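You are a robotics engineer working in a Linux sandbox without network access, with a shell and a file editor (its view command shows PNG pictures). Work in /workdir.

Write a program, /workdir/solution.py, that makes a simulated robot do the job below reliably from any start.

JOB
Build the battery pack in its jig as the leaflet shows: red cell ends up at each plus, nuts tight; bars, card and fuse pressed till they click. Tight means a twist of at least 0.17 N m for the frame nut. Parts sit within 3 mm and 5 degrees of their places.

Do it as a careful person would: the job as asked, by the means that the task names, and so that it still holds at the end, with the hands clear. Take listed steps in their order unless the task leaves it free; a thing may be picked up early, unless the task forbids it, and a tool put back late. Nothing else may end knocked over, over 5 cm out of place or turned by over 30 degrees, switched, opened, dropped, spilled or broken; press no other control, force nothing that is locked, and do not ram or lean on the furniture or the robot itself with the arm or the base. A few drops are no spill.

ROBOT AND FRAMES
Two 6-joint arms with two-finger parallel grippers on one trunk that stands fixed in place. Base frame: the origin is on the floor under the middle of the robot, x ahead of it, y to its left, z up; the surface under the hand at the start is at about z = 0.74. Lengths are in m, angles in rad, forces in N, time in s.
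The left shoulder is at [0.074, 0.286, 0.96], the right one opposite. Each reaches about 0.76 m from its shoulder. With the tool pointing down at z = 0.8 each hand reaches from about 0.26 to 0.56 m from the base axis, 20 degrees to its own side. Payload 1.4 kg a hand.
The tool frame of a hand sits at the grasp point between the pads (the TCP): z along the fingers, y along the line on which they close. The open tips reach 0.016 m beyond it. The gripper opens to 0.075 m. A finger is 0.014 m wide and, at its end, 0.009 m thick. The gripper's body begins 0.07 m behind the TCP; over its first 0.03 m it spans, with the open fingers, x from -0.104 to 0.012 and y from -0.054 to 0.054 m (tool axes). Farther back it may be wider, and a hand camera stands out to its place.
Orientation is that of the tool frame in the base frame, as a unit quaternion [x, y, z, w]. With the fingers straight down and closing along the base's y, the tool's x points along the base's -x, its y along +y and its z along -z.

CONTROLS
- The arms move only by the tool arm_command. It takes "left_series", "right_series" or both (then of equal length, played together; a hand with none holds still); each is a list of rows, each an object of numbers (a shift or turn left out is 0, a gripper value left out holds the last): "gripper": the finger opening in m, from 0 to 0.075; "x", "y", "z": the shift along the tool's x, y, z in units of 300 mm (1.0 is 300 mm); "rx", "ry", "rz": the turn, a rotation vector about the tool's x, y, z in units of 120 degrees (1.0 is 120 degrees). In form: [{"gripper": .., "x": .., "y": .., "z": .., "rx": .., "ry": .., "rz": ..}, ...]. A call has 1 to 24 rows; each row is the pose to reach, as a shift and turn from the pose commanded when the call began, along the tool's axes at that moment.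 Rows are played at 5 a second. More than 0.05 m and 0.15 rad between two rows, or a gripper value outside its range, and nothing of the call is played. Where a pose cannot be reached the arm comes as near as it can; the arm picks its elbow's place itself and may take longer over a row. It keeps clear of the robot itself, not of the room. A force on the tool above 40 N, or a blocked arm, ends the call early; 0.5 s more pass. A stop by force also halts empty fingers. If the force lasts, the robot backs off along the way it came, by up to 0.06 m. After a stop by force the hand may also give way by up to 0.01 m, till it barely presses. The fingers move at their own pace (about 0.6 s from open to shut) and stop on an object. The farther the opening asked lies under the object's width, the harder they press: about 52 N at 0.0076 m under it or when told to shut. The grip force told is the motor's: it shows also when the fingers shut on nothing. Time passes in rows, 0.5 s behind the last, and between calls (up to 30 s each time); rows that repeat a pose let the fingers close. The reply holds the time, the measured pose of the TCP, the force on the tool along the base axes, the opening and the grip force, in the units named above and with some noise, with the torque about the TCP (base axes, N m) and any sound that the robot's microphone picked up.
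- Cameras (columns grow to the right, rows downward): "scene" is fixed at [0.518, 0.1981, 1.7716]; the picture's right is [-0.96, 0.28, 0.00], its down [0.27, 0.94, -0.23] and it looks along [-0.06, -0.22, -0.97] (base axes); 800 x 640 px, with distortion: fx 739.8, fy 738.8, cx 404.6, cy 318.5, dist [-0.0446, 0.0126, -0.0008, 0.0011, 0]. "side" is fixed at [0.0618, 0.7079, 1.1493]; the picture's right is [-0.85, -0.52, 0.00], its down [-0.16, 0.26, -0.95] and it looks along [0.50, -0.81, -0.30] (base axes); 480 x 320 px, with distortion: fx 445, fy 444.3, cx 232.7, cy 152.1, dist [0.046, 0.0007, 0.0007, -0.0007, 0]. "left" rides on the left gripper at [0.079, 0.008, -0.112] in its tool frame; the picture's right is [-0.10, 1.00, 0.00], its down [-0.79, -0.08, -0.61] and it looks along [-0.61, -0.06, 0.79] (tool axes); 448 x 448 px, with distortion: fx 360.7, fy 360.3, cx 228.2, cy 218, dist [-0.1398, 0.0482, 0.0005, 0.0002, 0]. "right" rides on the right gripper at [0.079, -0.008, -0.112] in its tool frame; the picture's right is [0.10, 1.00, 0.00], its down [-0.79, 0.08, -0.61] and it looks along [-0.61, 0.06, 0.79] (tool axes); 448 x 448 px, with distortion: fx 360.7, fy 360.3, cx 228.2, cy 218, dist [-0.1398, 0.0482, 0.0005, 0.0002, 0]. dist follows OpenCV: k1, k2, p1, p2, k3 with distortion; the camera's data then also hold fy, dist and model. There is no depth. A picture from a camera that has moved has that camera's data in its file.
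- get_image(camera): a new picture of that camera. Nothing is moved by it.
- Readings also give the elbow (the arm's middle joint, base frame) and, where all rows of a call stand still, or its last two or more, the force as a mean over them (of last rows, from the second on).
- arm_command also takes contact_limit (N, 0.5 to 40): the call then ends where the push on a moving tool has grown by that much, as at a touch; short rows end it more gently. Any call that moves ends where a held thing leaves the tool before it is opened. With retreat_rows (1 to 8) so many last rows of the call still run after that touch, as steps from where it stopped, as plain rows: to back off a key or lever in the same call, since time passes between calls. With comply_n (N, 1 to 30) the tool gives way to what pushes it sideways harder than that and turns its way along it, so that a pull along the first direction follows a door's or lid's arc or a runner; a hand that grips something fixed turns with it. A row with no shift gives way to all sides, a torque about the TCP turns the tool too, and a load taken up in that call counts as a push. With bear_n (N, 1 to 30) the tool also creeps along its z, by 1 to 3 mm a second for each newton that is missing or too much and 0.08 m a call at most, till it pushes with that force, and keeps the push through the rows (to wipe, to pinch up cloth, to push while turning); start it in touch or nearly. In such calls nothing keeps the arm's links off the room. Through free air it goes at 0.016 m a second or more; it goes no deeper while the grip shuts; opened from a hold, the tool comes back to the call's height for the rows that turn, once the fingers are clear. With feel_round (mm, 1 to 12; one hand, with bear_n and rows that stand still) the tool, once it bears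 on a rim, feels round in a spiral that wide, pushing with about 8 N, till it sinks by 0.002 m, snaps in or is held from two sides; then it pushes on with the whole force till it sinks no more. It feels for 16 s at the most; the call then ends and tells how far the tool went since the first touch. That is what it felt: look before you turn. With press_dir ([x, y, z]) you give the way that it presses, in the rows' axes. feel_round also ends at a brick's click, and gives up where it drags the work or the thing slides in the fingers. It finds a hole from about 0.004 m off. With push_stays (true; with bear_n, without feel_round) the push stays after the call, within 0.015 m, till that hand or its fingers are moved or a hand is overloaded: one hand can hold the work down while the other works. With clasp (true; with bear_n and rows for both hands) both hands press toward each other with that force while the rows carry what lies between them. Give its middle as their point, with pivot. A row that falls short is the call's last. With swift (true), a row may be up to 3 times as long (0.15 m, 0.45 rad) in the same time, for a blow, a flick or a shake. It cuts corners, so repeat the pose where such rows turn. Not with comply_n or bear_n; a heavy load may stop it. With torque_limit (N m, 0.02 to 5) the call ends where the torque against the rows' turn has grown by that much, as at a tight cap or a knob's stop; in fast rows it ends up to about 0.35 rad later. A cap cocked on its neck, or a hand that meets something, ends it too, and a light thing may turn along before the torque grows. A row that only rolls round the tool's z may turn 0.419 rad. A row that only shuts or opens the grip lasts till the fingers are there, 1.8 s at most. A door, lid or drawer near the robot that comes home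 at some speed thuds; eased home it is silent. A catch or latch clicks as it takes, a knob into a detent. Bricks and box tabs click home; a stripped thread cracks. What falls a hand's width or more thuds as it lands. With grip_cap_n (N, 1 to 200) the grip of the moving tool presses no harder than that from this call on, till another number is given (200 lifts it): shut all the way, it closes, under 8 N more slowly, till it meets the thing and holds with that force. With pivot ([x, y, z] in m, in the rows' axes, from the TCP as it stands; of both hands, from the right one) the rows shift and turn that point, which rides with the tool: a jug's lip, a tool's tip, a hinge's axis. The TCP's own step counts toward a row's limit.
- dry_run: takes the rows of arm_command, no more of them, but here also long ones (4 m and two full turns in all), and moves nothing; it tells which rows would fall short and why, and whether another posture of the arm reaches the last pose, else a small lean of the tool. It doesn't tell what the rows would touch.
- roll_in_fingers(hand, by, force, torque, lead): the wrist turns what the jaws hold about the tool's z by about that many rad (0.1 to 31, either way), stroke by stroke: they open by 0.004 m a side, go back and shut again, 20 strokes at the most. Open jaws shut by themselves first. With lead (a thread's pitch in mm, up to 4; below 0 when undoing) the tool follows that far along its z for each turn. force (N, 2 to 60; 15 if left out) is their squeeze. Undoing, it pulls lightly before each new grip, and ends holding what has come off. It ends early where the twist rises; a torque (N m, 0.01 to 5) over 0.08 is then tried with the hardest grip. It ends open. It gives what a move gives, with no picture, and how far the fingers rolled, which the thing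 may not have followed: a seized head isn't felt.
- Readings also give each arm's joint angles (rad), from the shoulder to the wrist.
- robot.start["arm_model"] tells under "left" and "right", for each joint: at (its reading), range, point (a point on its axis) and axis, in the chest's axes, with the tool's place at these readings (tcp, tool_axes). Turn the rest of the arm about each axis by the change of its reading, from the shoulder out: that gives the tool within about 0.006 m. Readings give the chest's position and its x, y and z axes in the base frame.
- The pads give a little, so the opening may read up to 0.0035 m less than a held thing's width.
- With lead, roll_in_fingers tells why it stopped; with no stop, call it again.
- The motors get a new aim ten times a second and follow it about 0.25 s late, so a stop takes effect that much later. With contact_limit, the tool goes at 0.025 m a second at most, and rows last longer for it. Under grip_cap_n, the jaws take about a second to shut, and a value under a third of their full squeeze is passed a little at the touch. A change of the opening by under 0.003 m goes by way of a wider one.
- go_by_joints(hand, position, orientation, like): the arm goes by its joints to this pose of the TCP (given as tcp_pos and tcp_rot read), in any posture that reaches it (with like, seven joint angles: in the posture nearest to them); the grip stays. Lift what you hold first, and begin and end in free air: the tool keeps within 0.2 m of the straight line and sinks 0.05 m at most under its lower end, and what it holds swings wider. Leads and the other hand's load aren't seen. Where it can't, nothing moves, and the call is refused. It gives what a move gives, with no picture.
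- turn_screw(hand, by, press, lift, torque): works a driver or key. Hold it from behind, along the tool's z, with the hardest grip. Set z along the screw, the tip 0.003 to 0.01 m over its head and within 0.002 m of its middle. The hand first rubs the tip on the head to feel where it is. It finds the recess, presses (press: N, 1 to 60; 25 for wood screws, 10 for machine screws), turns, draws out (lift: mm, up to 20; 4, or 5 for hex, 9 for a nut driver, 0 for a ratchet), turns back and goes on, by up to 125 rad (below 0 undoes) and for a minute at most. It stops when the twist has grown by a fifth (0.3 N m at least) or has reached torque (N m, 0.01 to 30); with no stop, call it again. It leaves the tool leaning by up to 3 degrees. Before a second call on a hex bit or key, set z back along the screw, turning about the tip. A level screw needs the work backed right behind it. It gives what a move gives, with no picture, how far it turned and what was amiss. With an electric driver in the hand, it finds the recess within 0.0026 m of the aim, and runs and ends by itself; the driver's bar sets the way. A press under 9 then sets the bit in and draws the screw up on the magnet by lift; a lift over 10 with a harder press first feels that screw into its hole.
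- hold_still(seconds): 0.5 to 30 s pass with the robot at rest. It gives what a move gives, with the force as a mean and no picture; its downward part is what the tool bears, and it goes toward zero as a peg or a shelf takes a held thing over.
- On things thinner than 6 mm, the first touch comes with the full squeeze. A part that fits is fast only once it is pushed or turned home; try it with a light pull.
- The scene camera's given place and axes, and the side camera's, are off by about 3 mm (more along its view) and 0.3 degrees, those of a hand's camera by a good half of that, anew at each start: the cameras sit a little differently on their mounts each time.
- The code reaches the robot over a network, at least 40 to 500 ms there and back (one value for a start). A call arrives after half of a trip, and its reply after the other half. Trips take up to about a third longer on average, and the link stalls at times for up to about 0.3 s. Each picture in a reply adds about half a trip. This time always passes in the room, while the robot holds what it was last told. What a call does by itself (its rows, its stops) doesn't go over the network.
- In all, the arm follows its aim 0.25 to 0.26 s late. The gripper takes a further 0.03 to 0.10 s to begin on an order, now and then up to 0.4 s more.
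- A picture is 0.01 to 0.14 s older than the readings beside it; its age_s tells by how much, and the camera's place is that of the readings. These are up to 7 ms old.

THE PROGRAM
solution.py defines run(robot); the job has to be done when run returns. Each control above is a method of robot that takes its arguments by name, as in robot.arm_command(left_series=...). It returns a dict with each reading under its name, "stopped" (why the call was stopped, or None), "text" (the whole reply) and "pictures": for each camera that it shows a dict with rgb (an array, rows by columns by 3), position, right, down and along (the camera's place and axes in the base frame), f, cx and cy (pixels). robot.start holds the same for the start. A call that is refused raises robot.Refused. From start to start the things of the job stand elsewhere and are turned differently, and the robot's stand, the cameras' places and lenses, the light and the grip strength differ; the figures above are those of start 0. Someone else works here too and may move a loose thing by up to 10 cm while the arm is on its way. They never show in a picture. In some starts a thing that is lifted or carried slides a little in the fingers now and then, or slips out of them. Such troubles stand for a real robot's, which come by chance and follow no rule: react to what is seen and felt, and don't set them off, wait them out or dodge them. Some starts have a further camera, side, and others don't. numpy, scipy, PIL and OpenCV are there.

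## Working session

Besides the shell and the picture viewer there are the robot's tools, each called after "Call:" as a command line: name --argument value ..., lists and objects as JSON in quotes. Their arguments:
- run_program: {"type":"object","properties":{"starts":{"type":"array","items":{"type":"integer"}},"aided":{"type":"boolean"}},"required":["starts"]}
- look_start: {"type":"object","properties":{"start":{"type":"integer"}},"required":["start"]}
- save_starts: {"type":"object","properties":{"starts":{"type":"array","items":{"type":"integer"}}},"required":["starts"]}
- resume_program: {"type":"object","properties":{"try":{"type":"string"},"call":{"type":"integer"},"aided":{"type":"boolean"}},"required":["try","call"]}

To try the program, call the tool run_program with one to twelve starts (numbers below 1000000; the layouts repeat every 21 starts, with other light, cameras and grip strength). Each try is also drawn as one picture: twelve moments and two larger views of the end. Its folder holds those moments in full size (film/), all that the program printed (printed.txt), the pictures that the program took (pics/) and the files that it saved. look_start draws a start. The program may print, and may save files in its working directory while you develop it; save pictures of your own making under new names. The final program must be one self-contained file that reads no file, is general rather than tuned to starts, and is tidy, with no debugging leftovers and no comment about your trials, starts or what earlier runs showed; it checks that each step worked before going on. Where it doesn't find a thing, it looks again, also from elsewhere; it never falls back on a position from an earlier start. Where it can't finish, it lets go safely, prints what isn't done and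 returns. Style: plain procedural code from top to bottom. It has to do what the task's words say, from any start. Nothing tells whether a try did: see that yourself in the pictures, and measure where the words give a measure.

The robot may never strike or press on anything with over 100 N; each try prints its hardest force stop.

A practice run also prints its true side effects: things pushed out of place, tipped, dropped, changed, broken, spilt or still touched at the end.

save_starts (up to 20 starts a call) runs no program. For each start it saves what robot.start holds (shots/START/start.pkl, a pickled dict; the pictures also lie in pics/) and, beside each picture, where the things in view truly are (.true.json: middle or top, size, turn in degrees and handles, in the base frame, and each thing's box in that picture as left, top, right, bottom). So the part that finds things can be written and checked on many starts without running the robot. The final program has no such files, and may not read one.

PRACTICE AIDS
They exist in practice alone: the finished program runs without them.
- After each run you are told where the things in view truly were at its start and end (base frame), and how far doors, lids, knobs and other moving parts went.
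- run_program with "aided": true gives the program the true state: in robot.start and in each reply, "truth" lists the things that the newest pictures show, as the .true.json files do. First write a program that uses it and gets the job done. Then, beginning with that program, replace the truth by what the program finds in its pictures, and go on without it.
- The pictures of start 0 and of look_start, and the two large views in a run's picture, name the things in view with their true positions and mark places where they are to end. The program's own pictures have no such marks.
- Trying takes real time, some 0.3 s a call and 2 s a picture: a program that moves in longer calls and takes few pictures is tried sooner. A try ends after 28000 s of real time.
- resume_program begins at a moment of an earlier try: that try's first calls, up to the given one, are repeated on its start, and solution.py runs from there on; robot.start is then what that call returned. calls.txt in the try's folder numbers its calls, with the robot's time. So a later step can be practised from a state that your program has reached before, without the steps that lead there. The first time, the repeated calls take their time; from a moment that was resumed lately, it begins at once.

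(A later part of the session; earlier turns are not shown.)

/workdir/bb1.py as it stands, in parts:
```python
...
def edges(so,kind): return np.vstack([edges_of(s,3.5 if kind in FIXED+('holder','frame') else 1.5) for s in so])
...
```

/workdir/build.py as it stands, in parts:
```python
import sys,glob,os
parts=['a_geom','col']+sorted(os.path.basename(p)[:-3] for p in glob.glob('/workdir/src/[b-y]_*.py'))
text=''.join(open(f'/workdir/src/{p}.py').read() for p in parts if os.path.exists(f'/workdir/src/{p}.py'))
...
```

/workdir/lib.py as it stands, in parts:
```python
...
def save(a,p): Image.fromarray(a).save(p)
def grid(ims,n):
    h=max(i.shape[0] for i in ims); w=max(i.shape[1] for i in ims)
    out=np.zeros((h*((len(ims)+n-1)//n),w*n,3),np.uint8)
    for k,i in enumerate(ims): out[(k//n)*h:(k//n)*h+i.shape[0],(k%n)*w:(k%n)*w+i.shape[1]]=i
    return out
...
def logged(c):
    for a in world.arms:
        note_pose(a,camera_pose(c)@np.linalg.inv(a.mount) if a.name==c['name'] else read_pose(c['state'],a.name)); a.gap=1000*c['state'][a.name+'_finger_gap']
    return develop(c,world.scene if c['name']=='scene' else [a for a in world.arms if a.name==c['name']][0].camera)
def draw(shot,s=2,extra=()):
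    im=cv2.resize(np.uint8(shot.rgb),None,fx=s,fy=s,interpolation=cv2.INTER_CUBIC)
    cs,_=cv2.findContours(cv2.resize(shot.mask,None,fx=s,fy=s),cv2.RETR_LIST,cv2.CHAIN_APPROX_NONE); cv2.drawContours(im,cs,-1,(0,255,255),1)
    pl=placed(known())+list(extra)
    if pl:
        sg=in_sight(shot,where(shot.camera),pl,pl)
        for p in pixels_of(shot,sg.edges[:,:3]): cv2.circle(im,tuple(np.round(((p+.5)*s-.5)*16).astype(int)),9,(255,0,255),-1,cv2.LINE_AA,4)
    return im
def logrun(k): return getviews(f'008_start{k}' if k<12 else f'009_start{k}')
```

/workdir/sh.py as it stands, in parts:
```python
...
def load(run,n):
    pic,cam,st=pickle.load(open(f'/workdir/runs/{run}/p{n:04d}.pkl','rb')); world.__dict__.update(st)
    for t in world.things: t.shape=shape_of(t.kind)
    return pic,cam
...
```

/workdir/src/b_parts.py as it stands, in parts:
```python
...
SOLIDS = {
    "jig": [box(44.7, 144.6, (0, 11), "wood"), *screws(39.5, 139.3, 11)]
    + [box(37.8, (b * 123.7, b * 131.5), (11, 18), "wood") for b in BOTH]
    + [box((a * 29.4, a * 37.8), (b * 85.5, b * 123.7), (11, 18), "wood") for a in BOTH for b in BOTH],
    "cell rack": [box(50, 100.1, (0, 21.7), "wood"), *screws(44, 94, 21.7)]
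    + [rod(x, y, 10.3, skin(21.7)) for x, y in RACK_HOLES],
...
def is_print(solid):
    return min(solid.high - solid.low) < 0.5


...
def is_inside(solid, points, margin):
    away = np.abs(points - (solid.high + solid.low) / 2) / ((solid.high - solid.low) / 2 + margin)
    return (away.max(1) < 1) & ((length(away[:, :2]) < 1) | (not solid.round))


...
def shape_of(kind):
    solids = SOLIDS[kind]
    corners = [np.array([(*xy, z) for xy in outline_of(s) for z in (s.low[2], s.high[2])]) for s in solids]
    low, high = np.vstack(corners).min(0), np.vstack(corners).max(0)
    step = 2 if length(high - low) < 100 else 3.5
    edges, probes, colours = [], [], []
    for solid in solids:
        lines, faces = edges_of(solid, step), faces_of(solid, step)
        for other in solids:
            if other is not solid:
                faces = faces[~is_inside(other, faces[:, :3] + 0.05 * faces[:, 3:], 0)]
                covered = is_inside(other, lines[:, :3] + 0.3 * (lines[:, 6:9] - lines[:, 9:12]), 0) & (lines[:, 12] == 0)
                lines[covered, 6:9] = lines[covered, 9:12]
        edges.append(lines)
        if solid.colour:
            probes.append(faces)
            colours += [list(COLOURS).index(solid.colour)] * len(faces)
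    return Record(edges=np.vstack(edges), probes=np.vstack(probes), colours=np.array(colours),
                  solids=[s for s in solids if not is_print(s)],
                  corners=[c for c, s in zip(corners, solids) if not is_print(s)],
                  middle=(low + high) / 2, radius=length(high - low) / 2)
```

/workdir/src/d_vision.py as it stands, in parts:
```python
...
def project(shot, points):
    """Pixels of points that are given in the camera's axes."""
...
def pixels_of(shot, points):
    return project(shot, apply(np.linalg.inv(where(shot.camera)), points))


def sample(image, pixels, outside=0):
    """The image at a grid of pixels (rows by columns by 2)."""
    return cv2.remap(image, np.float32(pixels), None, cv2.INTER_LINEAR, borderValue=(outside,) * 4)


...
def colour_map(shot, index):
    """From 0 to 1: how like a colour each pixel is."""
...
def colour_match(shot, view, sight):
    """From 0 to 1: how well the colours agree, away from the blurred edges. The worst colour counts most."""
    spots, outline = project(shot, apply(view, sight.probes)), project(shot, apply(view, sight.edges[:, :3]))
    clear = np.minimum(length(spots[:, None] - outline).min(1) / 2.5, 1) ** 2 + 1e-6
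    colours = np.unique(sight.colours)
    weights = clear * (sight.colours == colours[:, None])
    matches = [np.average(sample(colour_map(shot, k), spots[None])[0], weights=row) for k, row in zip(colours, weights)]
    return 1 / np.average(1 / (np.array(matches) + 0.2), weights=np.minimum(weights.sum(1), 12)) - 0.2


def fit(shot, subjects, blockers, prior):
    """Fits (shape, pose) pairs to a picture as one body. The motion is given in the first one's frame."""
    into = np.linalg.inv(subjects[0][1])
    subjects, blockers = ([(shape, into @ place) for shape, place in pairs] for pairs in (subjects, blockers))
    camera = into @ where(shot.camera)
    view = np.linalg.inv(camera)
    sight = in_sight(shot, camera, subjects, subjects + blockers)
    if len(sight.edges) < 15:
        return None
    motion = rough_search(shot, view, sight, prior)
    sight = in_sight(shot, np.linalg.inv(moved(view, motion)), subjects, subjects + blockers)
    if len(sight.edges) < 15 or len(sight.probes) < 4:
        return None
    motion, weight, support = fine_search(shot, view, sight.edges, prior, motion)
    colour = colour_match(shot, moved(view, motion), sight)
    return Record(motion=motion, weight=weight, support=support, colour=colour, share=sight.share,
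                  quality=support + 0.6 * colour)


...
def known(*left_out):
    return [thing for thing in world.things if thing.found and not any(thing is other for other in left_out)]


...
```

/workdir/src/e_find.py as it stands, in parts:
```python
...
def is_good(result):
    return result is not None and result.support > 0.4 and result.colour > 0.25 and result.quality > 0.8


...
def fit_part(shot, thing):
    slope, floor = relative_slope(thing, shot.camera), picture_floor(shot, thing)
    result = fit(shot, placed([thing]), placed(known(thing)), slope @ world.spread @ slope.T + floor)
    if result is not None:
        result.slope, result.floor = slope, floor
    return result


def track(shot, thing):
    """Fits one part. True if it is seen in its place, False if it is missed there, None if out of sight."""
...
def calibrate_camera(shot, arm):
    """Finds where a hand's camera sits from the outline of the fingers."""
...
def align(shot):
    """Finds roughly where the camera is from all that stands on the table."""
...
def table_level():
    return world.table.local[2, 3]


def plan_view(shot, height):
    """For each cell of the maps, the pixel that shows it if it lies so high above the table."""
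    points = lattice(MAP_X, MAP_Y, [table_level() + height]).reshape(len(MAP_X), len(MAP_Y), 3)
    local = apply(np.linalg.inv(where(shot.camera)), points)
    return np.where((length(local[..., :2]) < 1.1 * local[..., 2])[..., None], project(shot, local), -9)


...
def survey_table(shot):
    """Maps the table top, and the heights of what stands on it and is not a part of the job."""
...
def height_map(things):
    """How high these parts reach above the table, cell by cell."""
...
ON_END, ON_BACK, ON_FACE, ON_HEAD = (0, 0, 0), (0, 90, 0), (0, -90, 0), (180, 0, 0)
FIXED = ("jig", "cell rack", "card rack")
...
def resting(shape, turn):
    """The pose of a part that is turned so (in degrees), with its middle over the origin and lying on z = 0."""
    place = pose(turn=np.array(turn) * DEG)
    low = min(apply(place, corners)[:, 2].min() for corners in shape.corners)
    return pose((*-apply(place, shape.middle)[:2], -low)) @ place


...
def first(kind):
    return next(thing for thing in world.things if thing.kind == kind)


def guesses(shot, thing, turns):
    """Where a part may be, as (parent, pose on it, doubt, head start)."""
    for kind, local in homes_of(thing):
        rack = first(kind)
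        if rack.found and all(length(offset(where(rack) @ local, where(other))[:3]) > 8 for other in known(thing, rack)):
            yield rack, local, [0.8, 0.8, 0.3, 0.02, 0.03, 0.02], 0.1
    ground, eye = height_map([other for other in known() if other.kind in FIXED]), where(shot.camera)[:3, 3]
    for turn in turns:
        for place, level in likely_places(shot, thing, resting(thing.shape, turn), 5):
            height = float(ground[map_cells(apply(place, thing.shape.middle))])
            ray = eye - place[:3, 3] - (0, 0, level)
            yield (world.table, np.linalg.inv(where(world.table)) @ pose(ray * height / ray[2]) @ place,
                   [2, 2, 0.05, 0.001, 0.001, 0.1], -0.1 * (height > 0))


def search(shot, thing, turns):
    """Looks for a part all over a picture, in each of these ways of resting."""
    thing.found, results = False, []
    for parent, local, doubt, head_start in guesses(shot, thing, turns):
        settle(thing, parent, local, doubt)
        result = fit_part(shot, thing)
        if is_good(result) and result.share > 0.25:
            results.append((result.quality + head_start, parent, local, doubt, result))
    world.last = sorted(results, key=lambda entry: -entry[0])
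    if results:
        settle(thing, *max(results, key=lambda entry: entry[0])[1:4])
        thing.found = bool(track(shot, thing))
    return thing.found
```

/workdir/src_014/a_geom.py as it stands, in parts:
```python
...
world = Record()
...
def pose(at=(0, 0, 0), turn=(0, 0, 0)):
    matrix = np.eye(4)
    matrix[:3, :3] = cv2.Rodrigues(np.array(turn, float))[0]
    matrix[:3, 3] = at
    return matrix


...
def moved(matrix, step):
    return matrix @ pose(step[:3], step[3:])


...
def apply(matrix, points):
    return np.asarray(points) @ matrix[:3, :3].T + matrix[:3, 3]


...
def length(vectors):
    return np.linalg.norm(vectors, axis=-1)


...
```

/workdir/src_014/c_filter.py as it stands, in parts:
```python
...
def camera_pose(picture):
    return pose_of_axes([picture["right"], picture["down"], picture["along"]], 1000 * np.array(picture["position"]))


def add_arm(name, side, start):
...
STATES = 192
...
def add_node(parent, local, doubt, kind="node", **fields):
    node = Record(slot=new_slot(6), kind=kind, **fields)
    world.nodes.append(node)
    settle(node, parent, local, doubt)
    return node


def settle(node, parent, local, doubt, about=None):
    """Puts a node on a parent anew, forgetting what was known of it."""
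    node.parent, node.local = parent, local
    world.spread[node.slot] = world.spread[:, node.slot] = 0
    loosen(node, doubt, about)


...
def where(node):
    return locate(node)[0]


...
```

```bash
cd /workdir; cp -r src src_015; python - <<'E'
import re
def sub(f,a,b,n=1):
    s=open(f).read(); assert a in s,(f,a); open(f,'w').write(s.replace(a,b,n))
sub('src/b_parts.py',"""                faces = faces[~is_inside(other, faces[:, :3] + 0.05 * faces[:, 3:], 0)]
""","""                margin = 1.5 * (is_print(other) and not is_print(solid))
                faces = faces[~is_inside(other, faces[:, :3] + 0.05 * faces[:, 3:], margin)]
""")
sub('src/d_vision.py',"""    spots, outline = project(shot, apply(view, sight.probes)), project(shot, apply(view, sight.edges[:, :3]))
    clear = np.minimum(length(spots[:, None] - outline).min(1) / 2.5, 1) ** 2 + 1e-6
    colours = np.unique(sight.colours)
    weights = clear * (sight.colours == colours[:, None])
    matches = [np.average(sample(colour_map(shot, k), spots[None])[0], weights=row) for k, row in zip(colours, weights)]
    return 1 / np.average(1 / (np.array(matches) + 0.2), weights=np.minimum(weights.sum(1), 12)) - 0.2
""","""    spots, outline = project(shot, apply(view, sight.probes)), project(shot, apply(view, sight.edges[:, :3]))
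    clear = np.minimum(length(spots[:, None] - outline).min(1) / 2.5, 1) ** 2 + 1e-6
    matches, weights = [0.5], [0.5]
    for colour in set(sight.colours):
        own = sight.colours == colour
        likeness = sample(colour_map(shot, colour), spots[None, own])[0]
        matches.append(np.average(np.r_[likeness, 0.5], weights=np.r_[clear[own], 0.5]))
        weights.append(min(clear[own].sum(), 12))
    return 1 / np.average(1 / (np.array(matches) + 0.2), weights=weights) - 0.2
""")
sub('src/d_vision.py',"if len(sight.edges) < 15 or len(sight.probes) < 4:","if len(sight.edges) < 15:")
s=open('src/e_find.py').read()
i=s.index('def search(')
s=s[:i]+'''def overlaps(thing, place):
    """Whether a part at this pose would reach into another one, or lie where it was sought in vain."""
    points = apply(place, thing.shape.probes[:, :3])
    inside = [is_inside(solid, apply(np.linalg.inv(where(other)), points), -1)
              for other in known(thing, thing.parent) for solid in other.shape.solids]
    return any(part.mean() > 0.08 for part in inside) or any(length(points.mean(0) - spot) < 12 for spot in thing.not_at)


def search(shot, thing, turns, least=0.0):
    """Looks for a part all over a picture, in each of these ways of resting. If in vain, it stays as it was."""
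    before, spread, results = (thing.parent, thing.local), world.spread.copy(), []
    for parent, local, doubt, head_start in guesses(shot, thing, turns):
        settle(thing, parent, local, doubt)
        result = fit_part(shot, thing)
        if is_good(result) and result.share > 0.25 and not overlaps(thing, moved(where(thing), result.motion)):
            results.append((result.quality + head_start, parent, local, doubt, result))
    world.last = sorted(results, key=lambda entry: -entry[0])
    quality, *best = max(results, key=lambda entry: entry[0], default=[0])
    if quality > least:
        settle(thing, *best[:3])
        thing.found = thing.seen = bool(track(shot, thing))
    else:
        (thing.parent, thing.local), world.spread = before, spread
'''
open('src/e_find.py','w').write(s)
sub('src/e_find.py',"ground, eye = height_map([other for other in known() if other.kind in FIXED])","ground, eye = height_map([other for other in known(thing) if other.kind in FIXED])")
E
cat > t2.py <<'E'
from lib import *
SH={k:shape_of(k) for k in SOLIDS}
kinds=['jig','cell rack','card rack','holder','frame']+['plus cell']*4+['minus cell']*4+['card','yellow bar','blue bar','red bar','nut','nut','fuse']
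ims=[]
for k in map(int,sys.argv[2:]):
    V,s=logrun(k)
    world.__dict__.update(state=np.zeros(STATES),spread=np.zeros((STATES,STATES)),used=0,nodes=[],things=[],top=None,strangers=0)
    world.table=add_node(None,pose((0,0,740)),[0,0,10,0,0,0])
    world.scene=add_node(None,camera_pose(s['pictures']['scene']),[3,3,5,.005,.005,.005],balance=None)
    world.arms=[add_arm('left',1,s),add_arm('right',-1,s)]
    world.things=[add_node(world.table,np.eye(4),np.zeros(6),kind=kind,shape=SH[kind],found=False,not_at=[],seen=None) for kind in kinds]
    shot=logged(V[0]); survey_table(shot); world.strangers*=0; t=time.time(); out=[]
    for i,th in enumerate(world.things):
        if i==5: survey_table(shot)
        search(shot,th,[] if th.kind=='card' else [ON_BACK if th.kind=='fuse' else ON_END]); L=world.last; ok=th.found
        nxt=[r for r in L[1:] if length((where(r[1])@r[2])[:2,3]-where(th)[:2,3])>15]
        if not ok: out.append(th.kind+' MISSING')
        elif i>4 and (i+1==len(kinds) or kinds[i+1]!=th.kind): out.append(f"{th.kind[:6]} {L[0][4].support:.2f}/{L[0][4].colour:.2f}"+(f"({nxt[0][4].support:.2f}/{nxt[0][4].colour:.2f})" if nxt else ''))
    print(k,f'{time.time()-t:.0f}s',' '.join(out),flush=True)
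    survey_table(shot); sc=shot
    o=np.uint8(sample(draw(shot,1),plan_view(shot,0))); o[world.strangers>0,1]//=2; o[world.top==0]//=2
    save(o[::-1,::-1][50:380,100:].copy(),f'v/det{k}.png')
    out=[]
    for c in V[1:]:
        shot=logged(c); a=shot.camera.parent
        if a.gap>25: calibrate_camera(shot,a)
        align(shot); out.append(f'{world.last.support:.2f}')
        for th in known():
            if track(shot,th) is False: out.append(f'{th.kind}!{th.result.support:.2f}/{th.result.colour:.2f}')
    print('    ',' '.join(out),'table',table_level().round(1),flush=True)
    [t.__dict__.pop("result",None) for t in world.things]; world.last=None
    pickle.dump(world.__dict__,open(f'v/w{k}.pkl','wb'))
E
export OMP_NUM_THREADS=1; (python t2.py x 0 1 2 3 4 5 6 7 8 9 > v/t2a.txt 2>&1 &  python t2.py x 10 11 12 13 14 15 16 17 18 19 > v/t2b.txt 2>&1; wait); cat v/t2a.txt v/t2b.txt
```

```text
0 15s plus c 0.78/0.85(0.40/0.90) minus  0.57/0.94 card 0.78/0.40 yellow 0.49/0.91 blue bar MISSING red ba 0.66/0.92(0.45/0.77) nut 0.89/0.45 fuse 0.87/0.93(0.54/0.83)
     0.78 0.72 card!0.40/0.40 0.90 0.92 0.78 0.81 0.80 0.82 0.82 0.84 table 739.0
1 18s plus c 0.53/0.87(0.48/0.78) minus  0.59/0.94(0.54/0.91) card 0.67/0.41 yellow 0.97/0.94(0.60/0.72) blue b 0.82/0.91(0.75/0.39) red ba 0.58/0.71(0.57/0.56) nut 0.89/0.95(0.59/0.73) fuse 0.77/0.89(0.46/0.64)
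     0.75 plus cell!0.14/0.02 0.69 plus cell!0.06/0.10 0.90 0.91 0.79 0.85 0.79 plus cell!0.03/0.08 red bar!0.38/0.69 0.85 0.78 0.87 table 740.5
2 18s plus c 0.83/0.85 minus  0.57/0.93(0.58/0.95) card 0.69/0.25 yellow bar MISSING blue b 0.87/0.95 red ba 0.92/0.96(0.60/0.70) nut 0.89/0.93(0.51/0.82) fuse 0.82/0.68(0.54/0.69)
     0.89 0.81 card!0.44/0.27 0.90 0.89 0.82 0.85 0.83 0.85 0.81 0.89 table 737.6
3 18s plus c 0.63/0.81 minus  0.58/0.91(0.55/0.91) card MISSING yellow 0.92/0.95(0.59/0.76) blue b 0.76/0.93(0.82/0.28) red ba 0.90/0.96(0.59/0.67) nut 0.90/0.93(0.41/0.81) fuse 0.86/0.93(0.48/0.91)
     0.88 0.83 fuse!0.08/0.72 0.96 0.93 0.87 fuse!0.16/0.67 0.88 0.85 0.88 0.80 0.85 table 740.4
4 16s plus c 0.74/0.76(0.47/0.87) minus  0.82/0.75 card 0.72/0.51 yellow 0.77/0.40(0.82/0.28) blue b 0.84/0.93 red ba 0.79/0.96(0.73/0.33) nut 0.85/0.47 fuse 0.81/0.56(0.63/0.43)
     0.88 0.85 0.94 0.91 0.83 0.79 0.84 0.82 0.79 0.84 table 738.8
5 13s plus c 0.69/0.80(0.47/0.88) minus  0.63/0.93 card 0.86/0.39 yellow bar MISSING blue b 0.87/0.94 red ba 0.73/0.95(0.79/0.41) nut 0.87/0.92(0.48/0.66) fuse 0.86/0.93(0.56/0.87)
     0.84 0.83 0.93 0.94 0.87 0.81 0.86 0.83 0.80 0.83 table 741.1
6 13s plus c 0.70/0.86 minus  0.47/0.91 card 0.81/0.38 yellow 0.61/0.96 blue b 0.68/0.94(0.62/0.30) red ba 0.78/0.96(0.77/0.51) nut 0.89/0.93 fuse 0.85/0.94(0.47/0.88)
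     0.82 0.85 card!0.55/0.40 0.96 0.93 0.88 0.75 0.86 0.81 0.75 0.85 table 740.1
7 13s plus c 0.82/0.86 minus  0.68/0.94(0.42/0.90) card 0.80/0.50 yellow bar MISSING blue b 0.90/0.96 red ba 0.89/0.95 nut 0.97/0.94 fuse 0.89/0.88(0.54/0.84)
     0.82 0.78 card!0.51/0.37 0.93 0.89 0.79 card!0.52/0.32 0.90 0.90 0.87 0.87 0.87 table 738.2
8 11s plus c 0.67/0.83(0.52/0.86) minus  0.64/0.94(0.57/0.94) card 0.87/0.30 yellow bar MISSING blue b 0.78/0.93(0.76/0.31) red ba 0.87/0.95(0.43/0.75) nut 0.93/0.94(0.53/0.73) fuse 0.44/0.71
     0.87 0.87 0.90 0.95 0.85 card!0.46/0.50 0.83 fuse!0.24/0.08 0.87 0.78 fuse!0.32/0.46 0.82 0.91 table 739.9
9 13s plus c 0.80/0.80 minus  0.83/0.78(0.62/0.95) card 0.74/0.46 yellow 0.68/0.84 blue b 0.85/0.95(0.75/0.31) red ba 0.91/0.96(0.57/0.82) nut 0.96/0.91(0.55/0.84) fuse 0.78/0.94(0.51/0.85)
     0.83 0.75 card!0.44/0.35 0.88 0.88 0.81 0.84 0.81 0.87 0.75 yellow bar!0.26/0.66 0.87 table 735.2
10 18s plus c 0.84/0.86 minus  0.59/0.93(0.42/0.76) card 0.81/0.48 yellow 0.57/0.68 blue b 0.92/0.95 red ba 0.95/0.95 nut 0.98/0.94(0.42/0.72) fuse 0.83/0.91(0.49/0.88)
     0.81 0.78 card!0.46/0.34 0.93 0.88 0.78 card!0.43/0.33 0.78 0.84 0.83 0.78 0.84 table 739.4
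11 18s plus c 0.84/0.78(0.47/0.87) minus  0.72/0.90(0.45/0.81) card 0.75/0.48 yellow 0.80/0.90 blue b 0.97/0.92(0.69/0.31) red ba 0.93/0.96(0.62/0.73) nut 0.95/0.94(0.50/0.65) fuse 0.89/0.93(0.52/0.84)
     0.79 0.79 card!0.52/0.41 fuse!0.39/0.47 0.94 0.91 0.83 card!0.54/0.36 0.79 0.87 0.83 0.79 0.86 table 737.2
12 14s plus c 0.85/0.79(0.50/0.89) minus  0.62/0.90 card 0.77/0.49 yellow bar MISSING blue b 0.94/0.95 red ba 0.74/0.95(0.59/0.77) nut 0.89/0.95(0.49/0.52) fuse 0.89/0.88(0.58/0.79)
     0.81 0.82 card!0.43/0.52 0.92 0.92 0.84 0.86 0.87 0.82 0.88 0.85 table 736.4
13 17s plus c 0.84/0.67 minus  0.76/0.76 card 0.74/0.60 yellow bar MISSING blue bar MISSING red ba 0.95/0.95 nut 0.98/0.94 fuse 0.89/0.82(0.61/0.77)
     0.85 0.82 0.90 0.94 0.83 card!0.45/0.40 0.91 0.91 0.86 0.86 0.89 table 736.8
14 13s plus c 0.84/0.72(0.45/0.92) minus  0.68/0.79 card 0.65/0.69 yellow 0.59/0.42 blue bar MISSING red ba 0.96/0.96(0.58/0.75) nut 0.92/0.95 fuse 0.89/0.46(0.56/0.42)
     0.88 0.85 0.79 0.90 0.87 0.87 0.88 0.78 yellow bar!0.54/0.37 0.82 0.90 table 737.2
15 14s plus c 0.79/0.83 minus  0.66/0.82 card 0.73/0.54 yellow 0.88/0.27 blue b 0.87/0.96 red ba 0.94/0.96(0.57/0.74) nut 0.87/0.88(0.56/0.41) fuse 0.82/0.77(0.50/0.72)
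     0.87 yellow bar!0.73/0.08 0.81 0.85 0.83 yellow bar!0.41/0.07 0.82 0.81 0.82 yellow bar!0.45/0.09 0.84 0.86 0.81 yellow bar!0.39/0.09 table 741.3
16 14s plus c 0.72/0.81(0.43/0.90) minus  0.65/0.92 card 0.78/0.46 yellow 0.87/0.96(0.56/0.83) blue b 0.77/0.94(0.75/0.28) red ba 0.94/0.96(0.54/0.72) nut 0.98/0.93 fuse 0.76/0.91(0.43/0.85)
     0.84 0.77 card!0.52/0.45 0.88 0.89 0.83 0.85 0.80 0.78 0.73 0.84 table 742.8
17 12s plus c 0.82/0.78 minus  0.69/0.91 card 0.77/0.48 yellow bar MISSING blue b 0.64/0.95(0.70/0.28) red ba 0.92/0.95(0.68/0.72) nut 0.92/0.90 fuse 0.82/0.93(0.47/0.91)
     0.88 0.76 card!0.54/0.40 0.92 0.89 0.85 0.83 0.81 0.81 0.78 0.81 table 736.8
18 13s plus c 0.85/0.83 minus  0.65/0.76(0.43/0.89) card 0.81/0.52 yellow 0.80/0.27 blue b 0.76/0.30 red ba 0.95/0.92(0.64/0.49) nut 0.99/0.93 fuse 0.93/0.83(0.57/0.78)
     0.81 0.78 0.90 0.92 0.80 yellow bar!0.08/0.10 0.81 yellow bar!0.59/0.22 0.87 0.78 blue bar!0.15/0.01 0.80 yellow bar!0.56/0.09 0.87 table 736.8
19 13s plus c 0.87/0.83(0.50/0.91) minus  0.69/0.94(0.41/0.93) card 0.78/0.52 yellow 0.93/0.42 blue b 0.91/0.59(0.67/0.33) red ba 0.98/0.96(0.51/0.69) nut 0.97/0.95(0.53/0.54) fuse 0.88/0.69(0.54/0.64)
     0.77 0.77 0.92 0.90 0.77 card!0.44/0.33 0.85 0.82 0.82 yellow bar!0.56/0.03 0.81 0.83 table 740.2
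```

```bash
cd /workdir; cat > q.py <<'E'
from lib import *
ims=[]
for k,kind in ((2,'yellow bar'),(7,'yellow bar'),(13,'blue bar'),(0,'blue bar'),(18,'yellow bar'),(15,'yellow bar')):
    V,s=logrun(k); world.__dict__.update(pickle.load(open(f'v/w{k}.pkl','rb'))); shot=logged(V[0])
    th=first(kind); th.found=False
    im=np.uint8(shot.rgb).copy()
    for parent, local, doubt, hs in guesses(shot,th,[ON_END]):
        settle(th,parent,local,doubt); r=fit_part(shot,th)
        p=pixels_of(shot,where(th)[:3,3]); cv2.circle(im,tuple(np.int32(p)),5,(255,0,255),1)
        print(k,kind,where(th)[:3,3],r and (round(r.support,2),round(r.colour,2),round(r.share,2),r.motion,overlaps(th,moved(where(th),r.motion))))
    ims.append(im)
save(grid(ims,3),'v/a.png')
E
OMP_NUM_THREADS=1 python q.py
```

```text
2 yellow bar [ 384.   -236.    737.62] (np.float64(0.93), np.float64(0.95), np.float64(0.71), array([ 0.86,  0.67,  0.8 , -0.  , -0.01, -0.  ]), True)
2 yellow bar [ 388.   -224.    737.62] (np.float64(0.49), np.float64(0.85), np.float64(0.71), array([ 0.93,  0.05, -0.22, -0.  , -0.  ,  0.07]), True)
2 yellow bar [ 380.   -248.    737.62] (np.float64(0.69), np.float64(0.82), np.float64(0.71), array([ 1.06,  0.29,  3.22,  0.  , -0.01, -0.  ]), True)
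2 yellow bar [ 392.   -212.    737.62] (np.float64(0.54), np.float64(0.73), np.float64(0.71), array([-1.59, -0.15,  2.54,  0.  ,  0.  ,  0.01]), True)
2 yellow bar [ 376.   -260.    737.62] (np.float64(0.57), np.float64(0.72), np.float64(0.71), array([ 0.65,  0.26,  2.62,  0.  , -0.  , -0.  ]), True)
7 yellow bar [ 702.   -292.    738.16] (np.float64(0.96), np.float64(0.7), np.float64(0.71), array([-1.33, -0.57, -1.09, -0.  ,  0.01, -0.06]), True)
7 yellow bar [ 690.   -294.    738.16] (np.float64(0.76), np.float64(0.7), np.float64(0.71), array([ 0.95,  6.64, -4.05, -0.  , -0.01, -0.06]), True)
7 yellow bar [ 714.   -290.    738.16] (np.float64(0.9), np.float64(0.69), np.float64(0.71), array([-2.13,  5.15, -1.14, -0.  ,  0.01, -0.05]), True)
7 yellow bar [ 728.   -290.    738.16] (np.float64(0.61), np.float64(0.55), np.float64(0.71), array([-1.44, -1.36, -2.63, -0.  ,  0.01, -0.06]), True)
7 yellow bar [ 676.   -294.    738.16] (np.float64(0.56), np.float64(0.52), np.float64(0.71), array([-1.27, -0.81, -1.66,  0.  ,  0.01,  0.08]), True)
13 blue bar [ 618.   -388.    736.84] (np.float64(0.93), np.float64(0.96), np.float64(0.74), array([ 1.3 ,  0.78,  3.07,  0.  , -0.  ,  0.09]), True)
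13 blue bar [ 384.   -410.    736.84] (np.float64(0.91), np.float64(0.01), np.float64(0.74), array([ 1.74,  1.98,  4.13,  0.  , -0.01,  0.05]), True)
13 blue bar [ 610.   -398.    736.84] (np.float64(0.45), np.float64(0.74), np.float64(0.74), array([ 0.36, -0.44,  1.89, -0.  ,  0.  ,  0.07]), True)
13 blue bar [ 418.   -380.    736.84] (np.float64(0.75), np.float64(0.01), np.float64(0.74), array([-0.91, -1.23,  1.45, -0.  ,  0.01,  0.06]), True)
13 blue bar [ 626.   -378.    736.84] (np.float64(0.47), np.float64(0.72), np.float64(0.74), array([ 0.94, -0.17, -0.7 ,  0.  ,  0.  ,  0.08]), True)
0 blue bar [ 406.   -406.    739.04] (np.float64(0.63), np.float64(0.95), np.float64(0.74), array([ 3.14, -0.45,  5.87, -0.  , -0.  , -0.  ]), True)
0 blue bar [ 408.   -394.    739.04] (np.float64(0.69), np.float64(0.83), np.float64(0.74), array([ 6.87,  0.05,  2.8 ,  0.  , -0.  , -0.01]), True)
0 blue bar [ 418.   -408.    739.04] (np.float64(0.27), np.float64(0.76), np.float64(0.74), array([-0.46,  2.73, -0.7 , -0.  ,  0.  ,  0.  ]), False)
0 blue bar [ 394.   -404.    739.04] (np.float64(0.18), np.float64(0.72), np.float64(0.74), array([-0.36,  0.08,  1.62,  0.  ,  0.  , -0.01]), True)
0 blue bar [ 722.   -250.    739.04] (np.float64(0.32), np.float64(0.28), np.float64(0.74), array([-3.18,  2.24, -3.71,  0.  , -0.  ,  0.07]), False)
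18 yellow bar [ 480.   -282.    736.84] (np.float64(0.94), np.float64(0.77), np.float64(0.71), array([-0.42,  0.19,  3.79, -0.  ,  0.01,  0.07]), True)
18 yellow bar [ 490.   -274.    736.84] (np.float64(0.61), np.float64(0.7), np.float64(0.7), array([-0.26, -0.78, -0.26,  0.  ,  0.  ,  0.11]), True)
18 yellow bar [ 470.   -292.    736.84] (np.float64(0.63), np.float64(0.64), np.float64(0.71), array([-0.66, -0.54,  2.04, -0.  ,  0.  ,  0.06]), True)
18 yellow bar [ 498.   -264.    736.84] (np.float64(0.66), np.float64(0.7), np.float64(0.65), array([-0.8 ,  0.37,  1.96,  0.  , -0.  , -0.07]), True)
18 yellow bar [ 409.94 -155.71  747.97] (np.float64(0.82), np.float64(0.27), np.float64(0.71), array([-0.33,  0.87, -0.41,  0.  , -0.  ,  0.01]), False)
15 yellow bar [ 448.   -268.    741.32] (np.float64(0.6), np.float64(0.79), np.float64(0.71), array([ 2.62,  0.69,  4.52,  0.  , -0.  , -0.02]), True)
15 yellow bar [ 460.   -266.    741.32] (np.float64(0.37), np.float64(0.72), np.float64(0.71), array([ 0.95,  0.38,  2.01, -0.  , -0.  , -0.02]), True)
15 yellow bar [ 436.   -270.    741.32] (np.float64(0.32), np.float64(0.74), np.float64(0.71), array([ 1.74,  0.26,  1.39, -0.  , -0.  , -0.02]), True)
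15 yellow bar [ 472.   -264.    741.32] (np.float64(0.33), np.float64(0.6), np.float64(0.71), array([ 0.41,  0.23,  1.89,  0.  , -0.  , -0.01]), True)
15 yellow bar [415.73 138.07 752.39] (np.float64(0.91), np.float64(0.27), np.float64(0.71), array([ 0.17, -0.47,  1.56, -0.  ,  0.  ,  0.01]), False)
```

View /workdir/v/a.png

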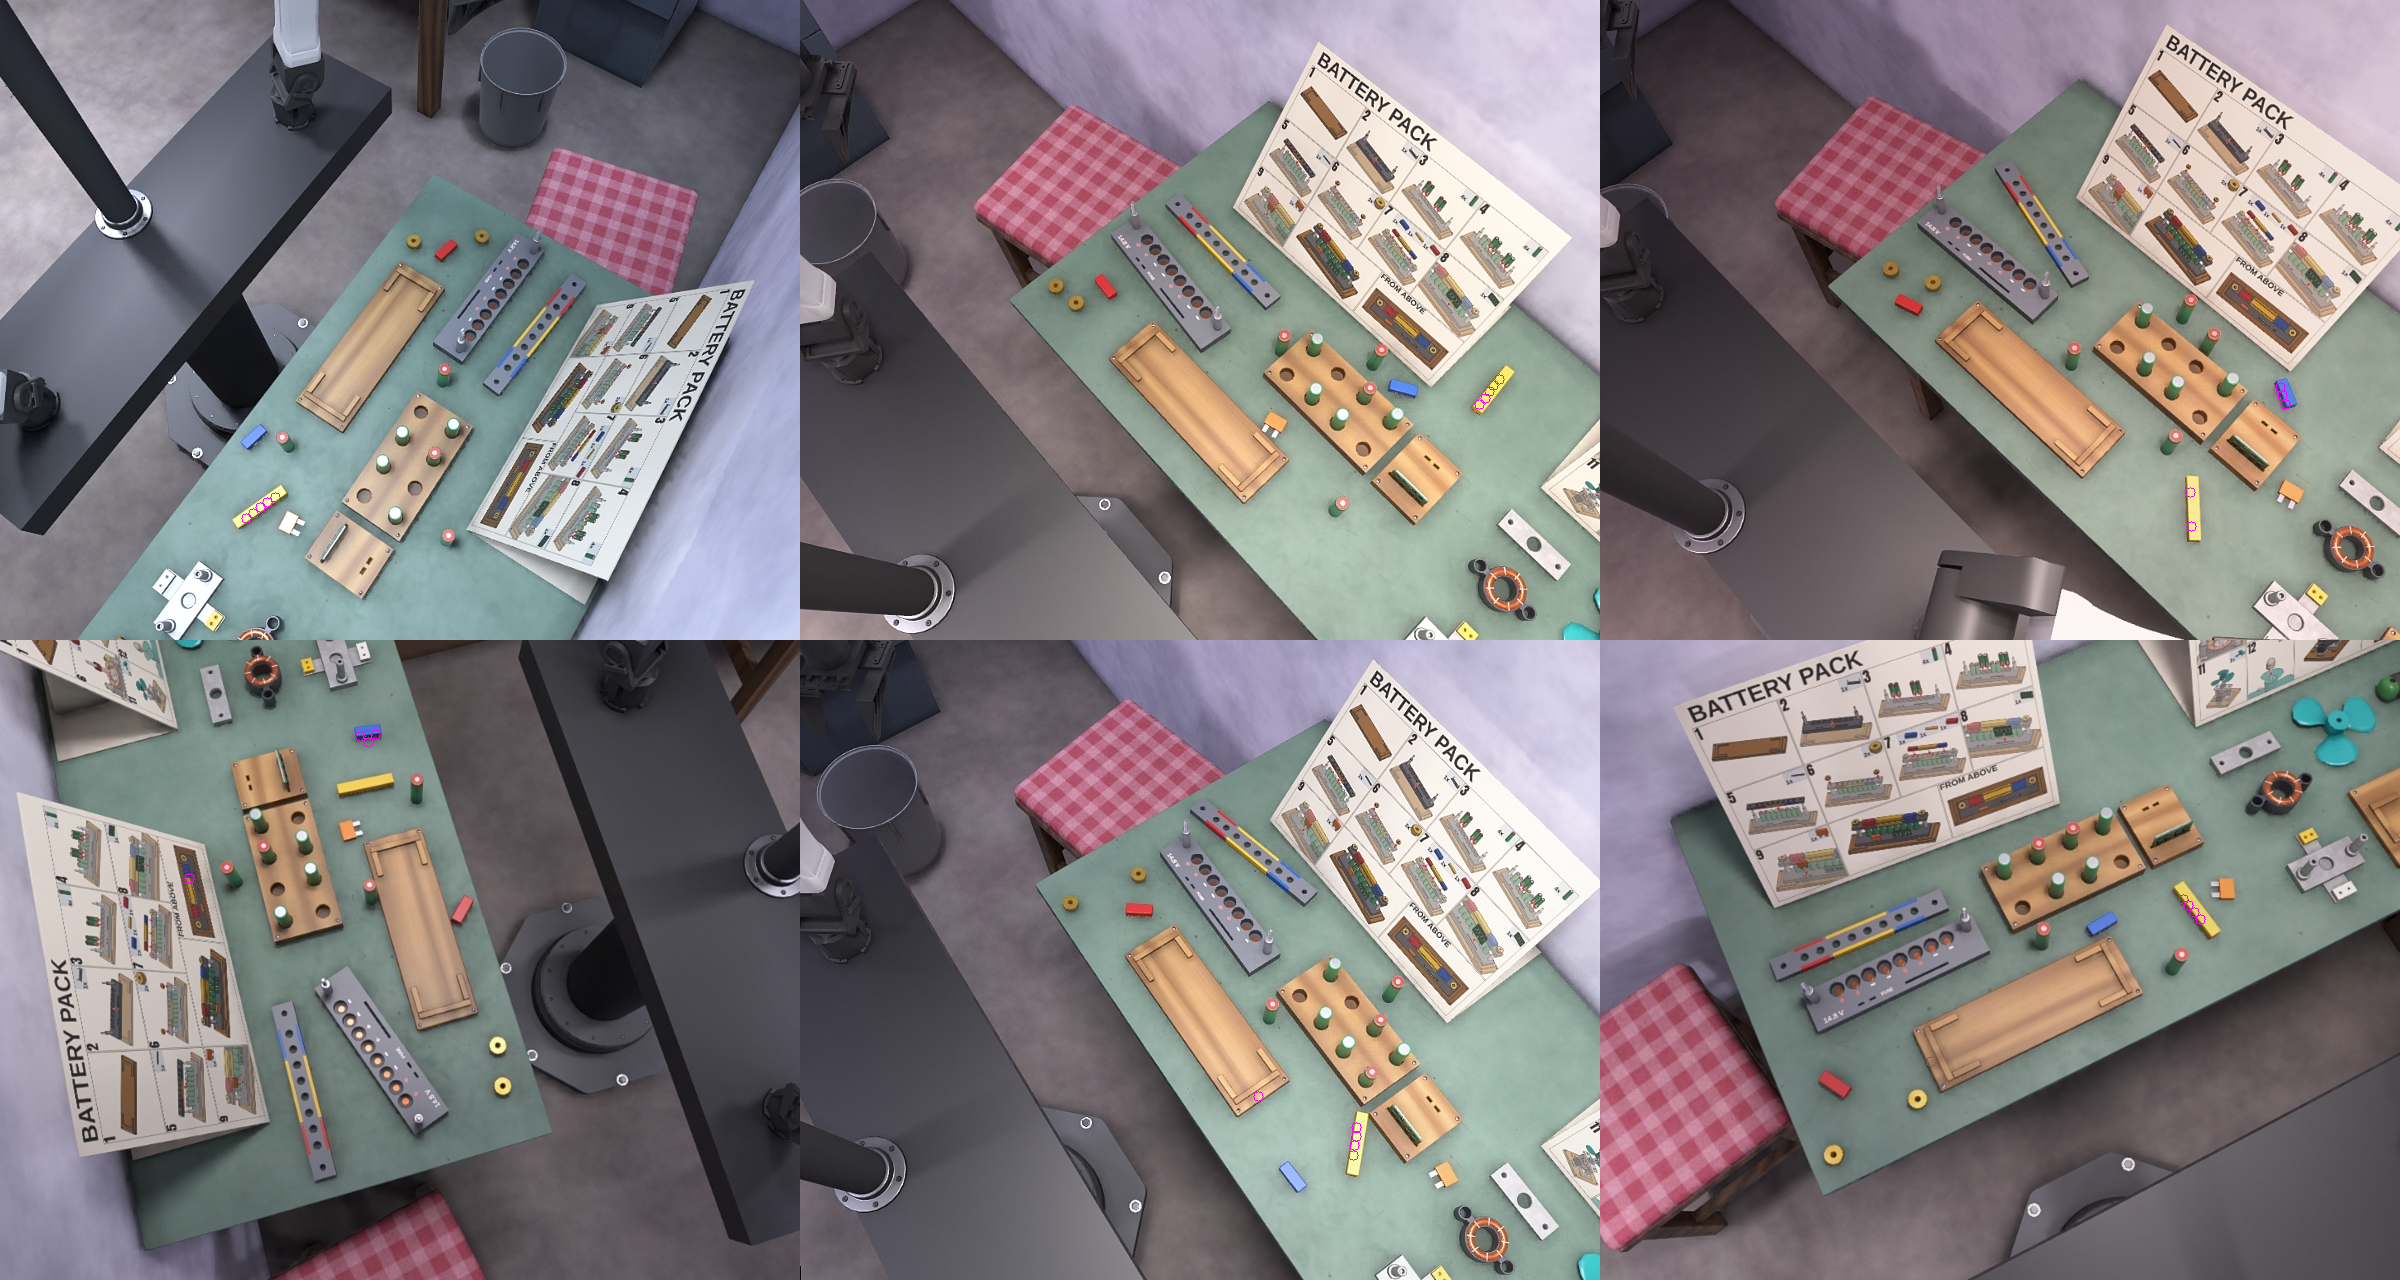

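```bash
cd /workdir; cat > ed.py <<'E'
def sub(f,a,b,n=1):
    f='/workdir/src/'+f+'.py' if '/' not in f else f
    s=open(f).read(); assert a in s,(f,a); open(f,'w').write(s.replace(a,b,n))
def cut(f,a,b,new):
    f='/workdir/src/'+f+'.py' if '/' not in f else f
    s=open(f).read(); i=s.index(a); j=s.index(b,i+1) if b else len(s); open(f,'w').write(s[:i]+new+s[j:])
E
python - <<'E'
from ed import *
sub('e_find',"""    points = apply(place, thing.shape.probes[:, :3])
    inside = [is_inside(solid, apply(np.linalg.inv(where(other)), points), -1)""","""    points = apply(place, (thing.shape.probes[:, :3] + thing.shape.middle) / 2)
    inside = [is_inside(solid, apply(np.linalg.inv(where(other)), points), 0)""")
sub('e_find',"part.mean() > 0.08","part.mean() > 0.15")
E
export OMP_NUM_THREADS=1; (python t2.py x 0 1 2 3 4 5 6 7 8 9 > v/t2a.txt 2>&1 &  python t2.py x 10 11 12 13 14 15 16 17 18 19 > v/t2b.txt 2>&1; wait); cat v/t2a.txt v/t2b.txt | sed 's/ 0\.[0-9][0-9] / /g; s/ 0\.[0-9][0-9] / /g'
```

```text
0 14s plus c 0.78/0.85(0.40/0.90) minus  0.57/0.94 card 0.78/0.40 yellow 0.49/0.91 blue b 0.63/0.95 red ba 0.66/0.92(0.41/0.76) nut 0.89/0.45 fuse 0.88/0.93(0.55/0.83)
     card!0.40/0.40 0.82 0.84 table 739.1
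1 17s plus c 0.53/0.87(0.48/0.78) minus  0.59/0.94(0.54/0.91) card 0.67/0.41 yellow 0.97/0.94(0.60/0.72) blue b 0.82/0.91(0.75/0.39) red ba 0.90/0.95(0.57/0.56) nut 0.89/0.95(0.58/0.73) fuse 0.76/0.89(0.41/0.83)
     plus cell!0.09/0.02 plus cell!0.06/0.11 0.84 plus cell!0.02/0.07 table 739.4
2 14s plus c 0.83/0.85 minus  0.57/0.93(0.58/0.95) card 0.69/0.25 yellow 0.92/0.95(0.57/0.72) blue b 0.84/0.95 red ba 0.92/0.96(0.60/0.70) nut 0.89/0.93(0.44/0.79) fuse 0.83/0.68(0.49/0.93)
     card!0.42/0.27 0.87 0.89 table 737.5
3 14s plus c 0.63/0.81 minus  0.84/0.90(0.55/0.91) card MISSING yellow 0.92/0.95(0.60/0.76) blue b 0.58/0.93(0.83/0.28) red ba 0.90/0.96(0.59/0.67) nut 0.90/0.93 fuse 0.86/0.93(0.48/0.91)
     fuse!0.08/0.73 minus cell!0.45/0.57 fuse!0.15/0.66 minus cell!0.31/0.67 minus cell!0.26/0.49 minus cell!0.25/0.59 minus cell!0.38/0.40 table 740.3
4 13s plus c 0.74/0.76(0.47/0.87) minus  0.82/0.75 card 0.72/0.51 yellow 0.96/0.56(0.77/0.40) blue b 0.83/0.93 red ba 0.80/0.96(0.72/0.55) nut 0.85/0.47(0.56/0.41) fuse 0.82/0.56(0.50/0.65)
     0.91 yellow bar!0.43/0.49 0.84 table 738.1
5 17s plus c 0.69/0.80(0.47/0.88) minus  0.63/0.93 card 0.86/0.39 yellow 0.62/0.96(0.49/0.73) blue b 0.87/0.94 red ba 0.73/0.95(0.80/0.41) nut 0.87/0.92(0.48/0.66) fuse 0.86/0.93(0.45/0.92)
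     0.94 0.82 table 741.2
6 12s plus c 0.70/0.86 minus  0.47/0.91 card 0.81/0.38 yellow 0.61/0.96 blue b 0.68/0.94(0.62/0.30) red ba 0.78/0.96(0.77/0.51) nut 0.89/0.93 fuse 0.85/0.94(0.47/0.88)
     card!0.55/0.40 0.75 0.85 table 740.1
7 12s plus c 0.82/0.86 minus  0.68/0.94(0.42/0.90) card 0.80/0.50 yellow 0.96/0.70(0.61/0.53) blue b 0.88/0.96(0.71/0.38) red ba 0.89/0.95(0.63/0.56) nut 0.97/0.94 fuse 0.87/0.88(0.55/0.83)
     card!0.51/0.37 yellow bar!0.34/0.46 card!0.51/0.32 0.87 table 738.3
8 12s plus c 0.67/0.83(0.52/0.86) minus  0.64/0.94(0.57/0.94) card 0.87/0.30 yellow 0.98/0.94(0.65/0.72) blue b 0.78/0.93(0.77/0.31) red ba 0.87/0.95(0.75/0.39) nut 0.93/0.94(0.54/0.75) fuse 0.56/0.65(0.44/0.72)
     0.94 card!0.46/0.50 fuse!0.18/0.12 fuse!0.24/0.66 fuse!0.27/0.56 table 739.8
9 16s plus c 0.80/0.80 minus  0.83/0.78(0.62/0.95) card 0.74/0.46 yellow 0.93/0.95(0.55/0.71) blue b 0.85/0.95(0.76/0.31) red ba 0.91/0.96(0.58/0.82) nut 0.94/0.91(0.53/0.84) fuse 0.79/0.94(0.50/0.85)
     card!0.44/0.35 0.86 0.87 table 735.2
10 15s plus c 0.84/0.86 minus  0.59/0.93(0.42/0.76) card 0.81/0.48 yellow 0.93/0.88(0.57/0.68) blue b 0.92/0.95 red ba 0.95/0.95 nut 0.98/0.94 fuse 0.87/0.91(0.48/0.88)
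     card!0.46/0.34 card!0.43/0.33 0.82 table 739.4
11 15s plus c 0.84/0.78(0.47/0.87) minus  0.72/0.90(0.45/0.81) card 0.75/0.48 yellow 0.80/0.90(0.51/0.70) blue b 0.97/0.92(0.69/0.31) red ba 0.93/0.96(0.62/0.73) nut 0.95/0.94(0.50/0.65) fuse 0.89/0.93(0.47/0.91)
     card!0.52/0.41 fuse!0.39/0.47 card!0.54/0.36 0.79 table 737.2
12 13s plus c 0.85/0.79(0.50/0.89) minus  0.62/0.90 card 0.77/0.49 yellow 0.97/0.96(0.58/0.72) blue b 0.94/0.95 red ba 0.79/0.95(0.60/0.77) nut 0.88/0.95(0.49/0.52) fuse 0.90/0.88(0.58/0.79)
     card!0.43/0.52 0.85 0.85 table 736.3
13 15s plus c 0.84/0.67 minus  0.76/0.76 card 0.74/0.60 yellow 0.99/0.76(0.79/0.65) blue b 0.94/0.96 red ba 0.95/0.95 nut 0.97/0.94 fuse 0.89/0.82(0.61/0.77)
     0.94 card!0.45/0.40 0.89 table 736.9
14 12s plus c 0.84/0.72(0.45/0.92) minus  0.68/0.79 card 0.65/0.69 yellow 0.98/0.52(0.59/0.42) blue b 0.90/0.96 red ba 0.96/0.96(0.59/0.76) nut 0.91/0.95 fuse 0.89/0.46(0.56/0.42)
     0.90 0.81 table 737.0
15 18s plus c 0.79/0.83 minus  0.66/0.82 card 0.73/0.54 yellow 0.64/0.79(0.88/0.27) blue b 0.87/0.96 red ba 0.94/0.96(0.68/0.74) nut 0.89/0.88 fuse 0.82/0.77(0.50/0.72)
     0.93 0.83 table 741.7
16 13s plus c 0.72/0.81(0.43/0.90) minus  0.65/0.92 card 0.78/0.46 yellow 0.87/0.96(0.56/0.83) blue b 0.77/0.94(0.75/0.28) red ba 0.94/0.96(0.54/0.72) nut 0.98/0.93 fuse 0.76/0.91(0.43/0.85)
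     card!0.52/0.45 0.85 0.84 table 742.8
17 12s plus c 0.82/0.78 minus  0.69/0.91 card 0.77/0.48 yellow 0.89/0.86(0.56/0.66) blue b 0.64/0.95(0.70/0.28) red ba 0.92/0.95(0.68/0.72) nut 0.92/0.90 fuse 0.82/0.93(0.47/0.91)
     card!0.53/0.40 0.83 0.81 table 736.7
18 15s plus c 0.85/0.83 minus  0.65/0.76(0.43/0.89) card 0.81/0.52 yellow 0.93/0.77(0.68/0.71) blue b 0.85/0.90(0.76/0.30) red ba 0.94/0.92(0.61/0.49) nut 0.99/0.93 fuse 0.92/0.83(0.57/0.78)
     0.92 0.85 table 736.9
19 16s plus c 0.87/0.83(0.50/0.91) minus  0.69/0.94(0.41/0.93) card 0.78/0.52 yellow 0.97/0.67(0.93/0.42) blue b 0.92/0.59(0.67/0.33) red ba 0.98/0.96(0.56/0.73) nut 0.96/0.95(0.50/0.53) fuse 0.88/0.69(0.59/0.56)
     0.90 card!0.44/0.33 0.82 table 740.0
```

```bash
cd /workdir; cat > q.py <<'E'
from lib import *
ims=[]
for k in map(int,sys.argv[1:]):
    V,s=logrun(k); world.__dict__.update(pickle.load(open(f'v/w{k}.pkl','rb'))); shot=logged(V[0])
    c=np.int32(pixels_of(shot,where(first('cell rack'))[:3,3]+(-40,-90,0))); x0,y0=np.clip(c-150,0,(500,340))
    im=draw(shot,3)[y0*3:y0*3+900,x0*3:x0*3+900]; raw=cv2.resize(np.uint8(shot.rgb),None,fx=3,fy=3,interpolation=cv2.INTER_CUBIC)[y0*3:y0*3+900,x0*3:x0*3+900]
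    ims+=[raw,im]
save(cv2.resize(grid(ims[::2]+ims[1::2],len(ims)//2),None,fx=.75,fy=.75,interpolation=cv2.INTER_AREA),'v/a.png')
E
OMP_NUM_THREADS=1 python q.py 1 3 8
```

```text
(no output)
```

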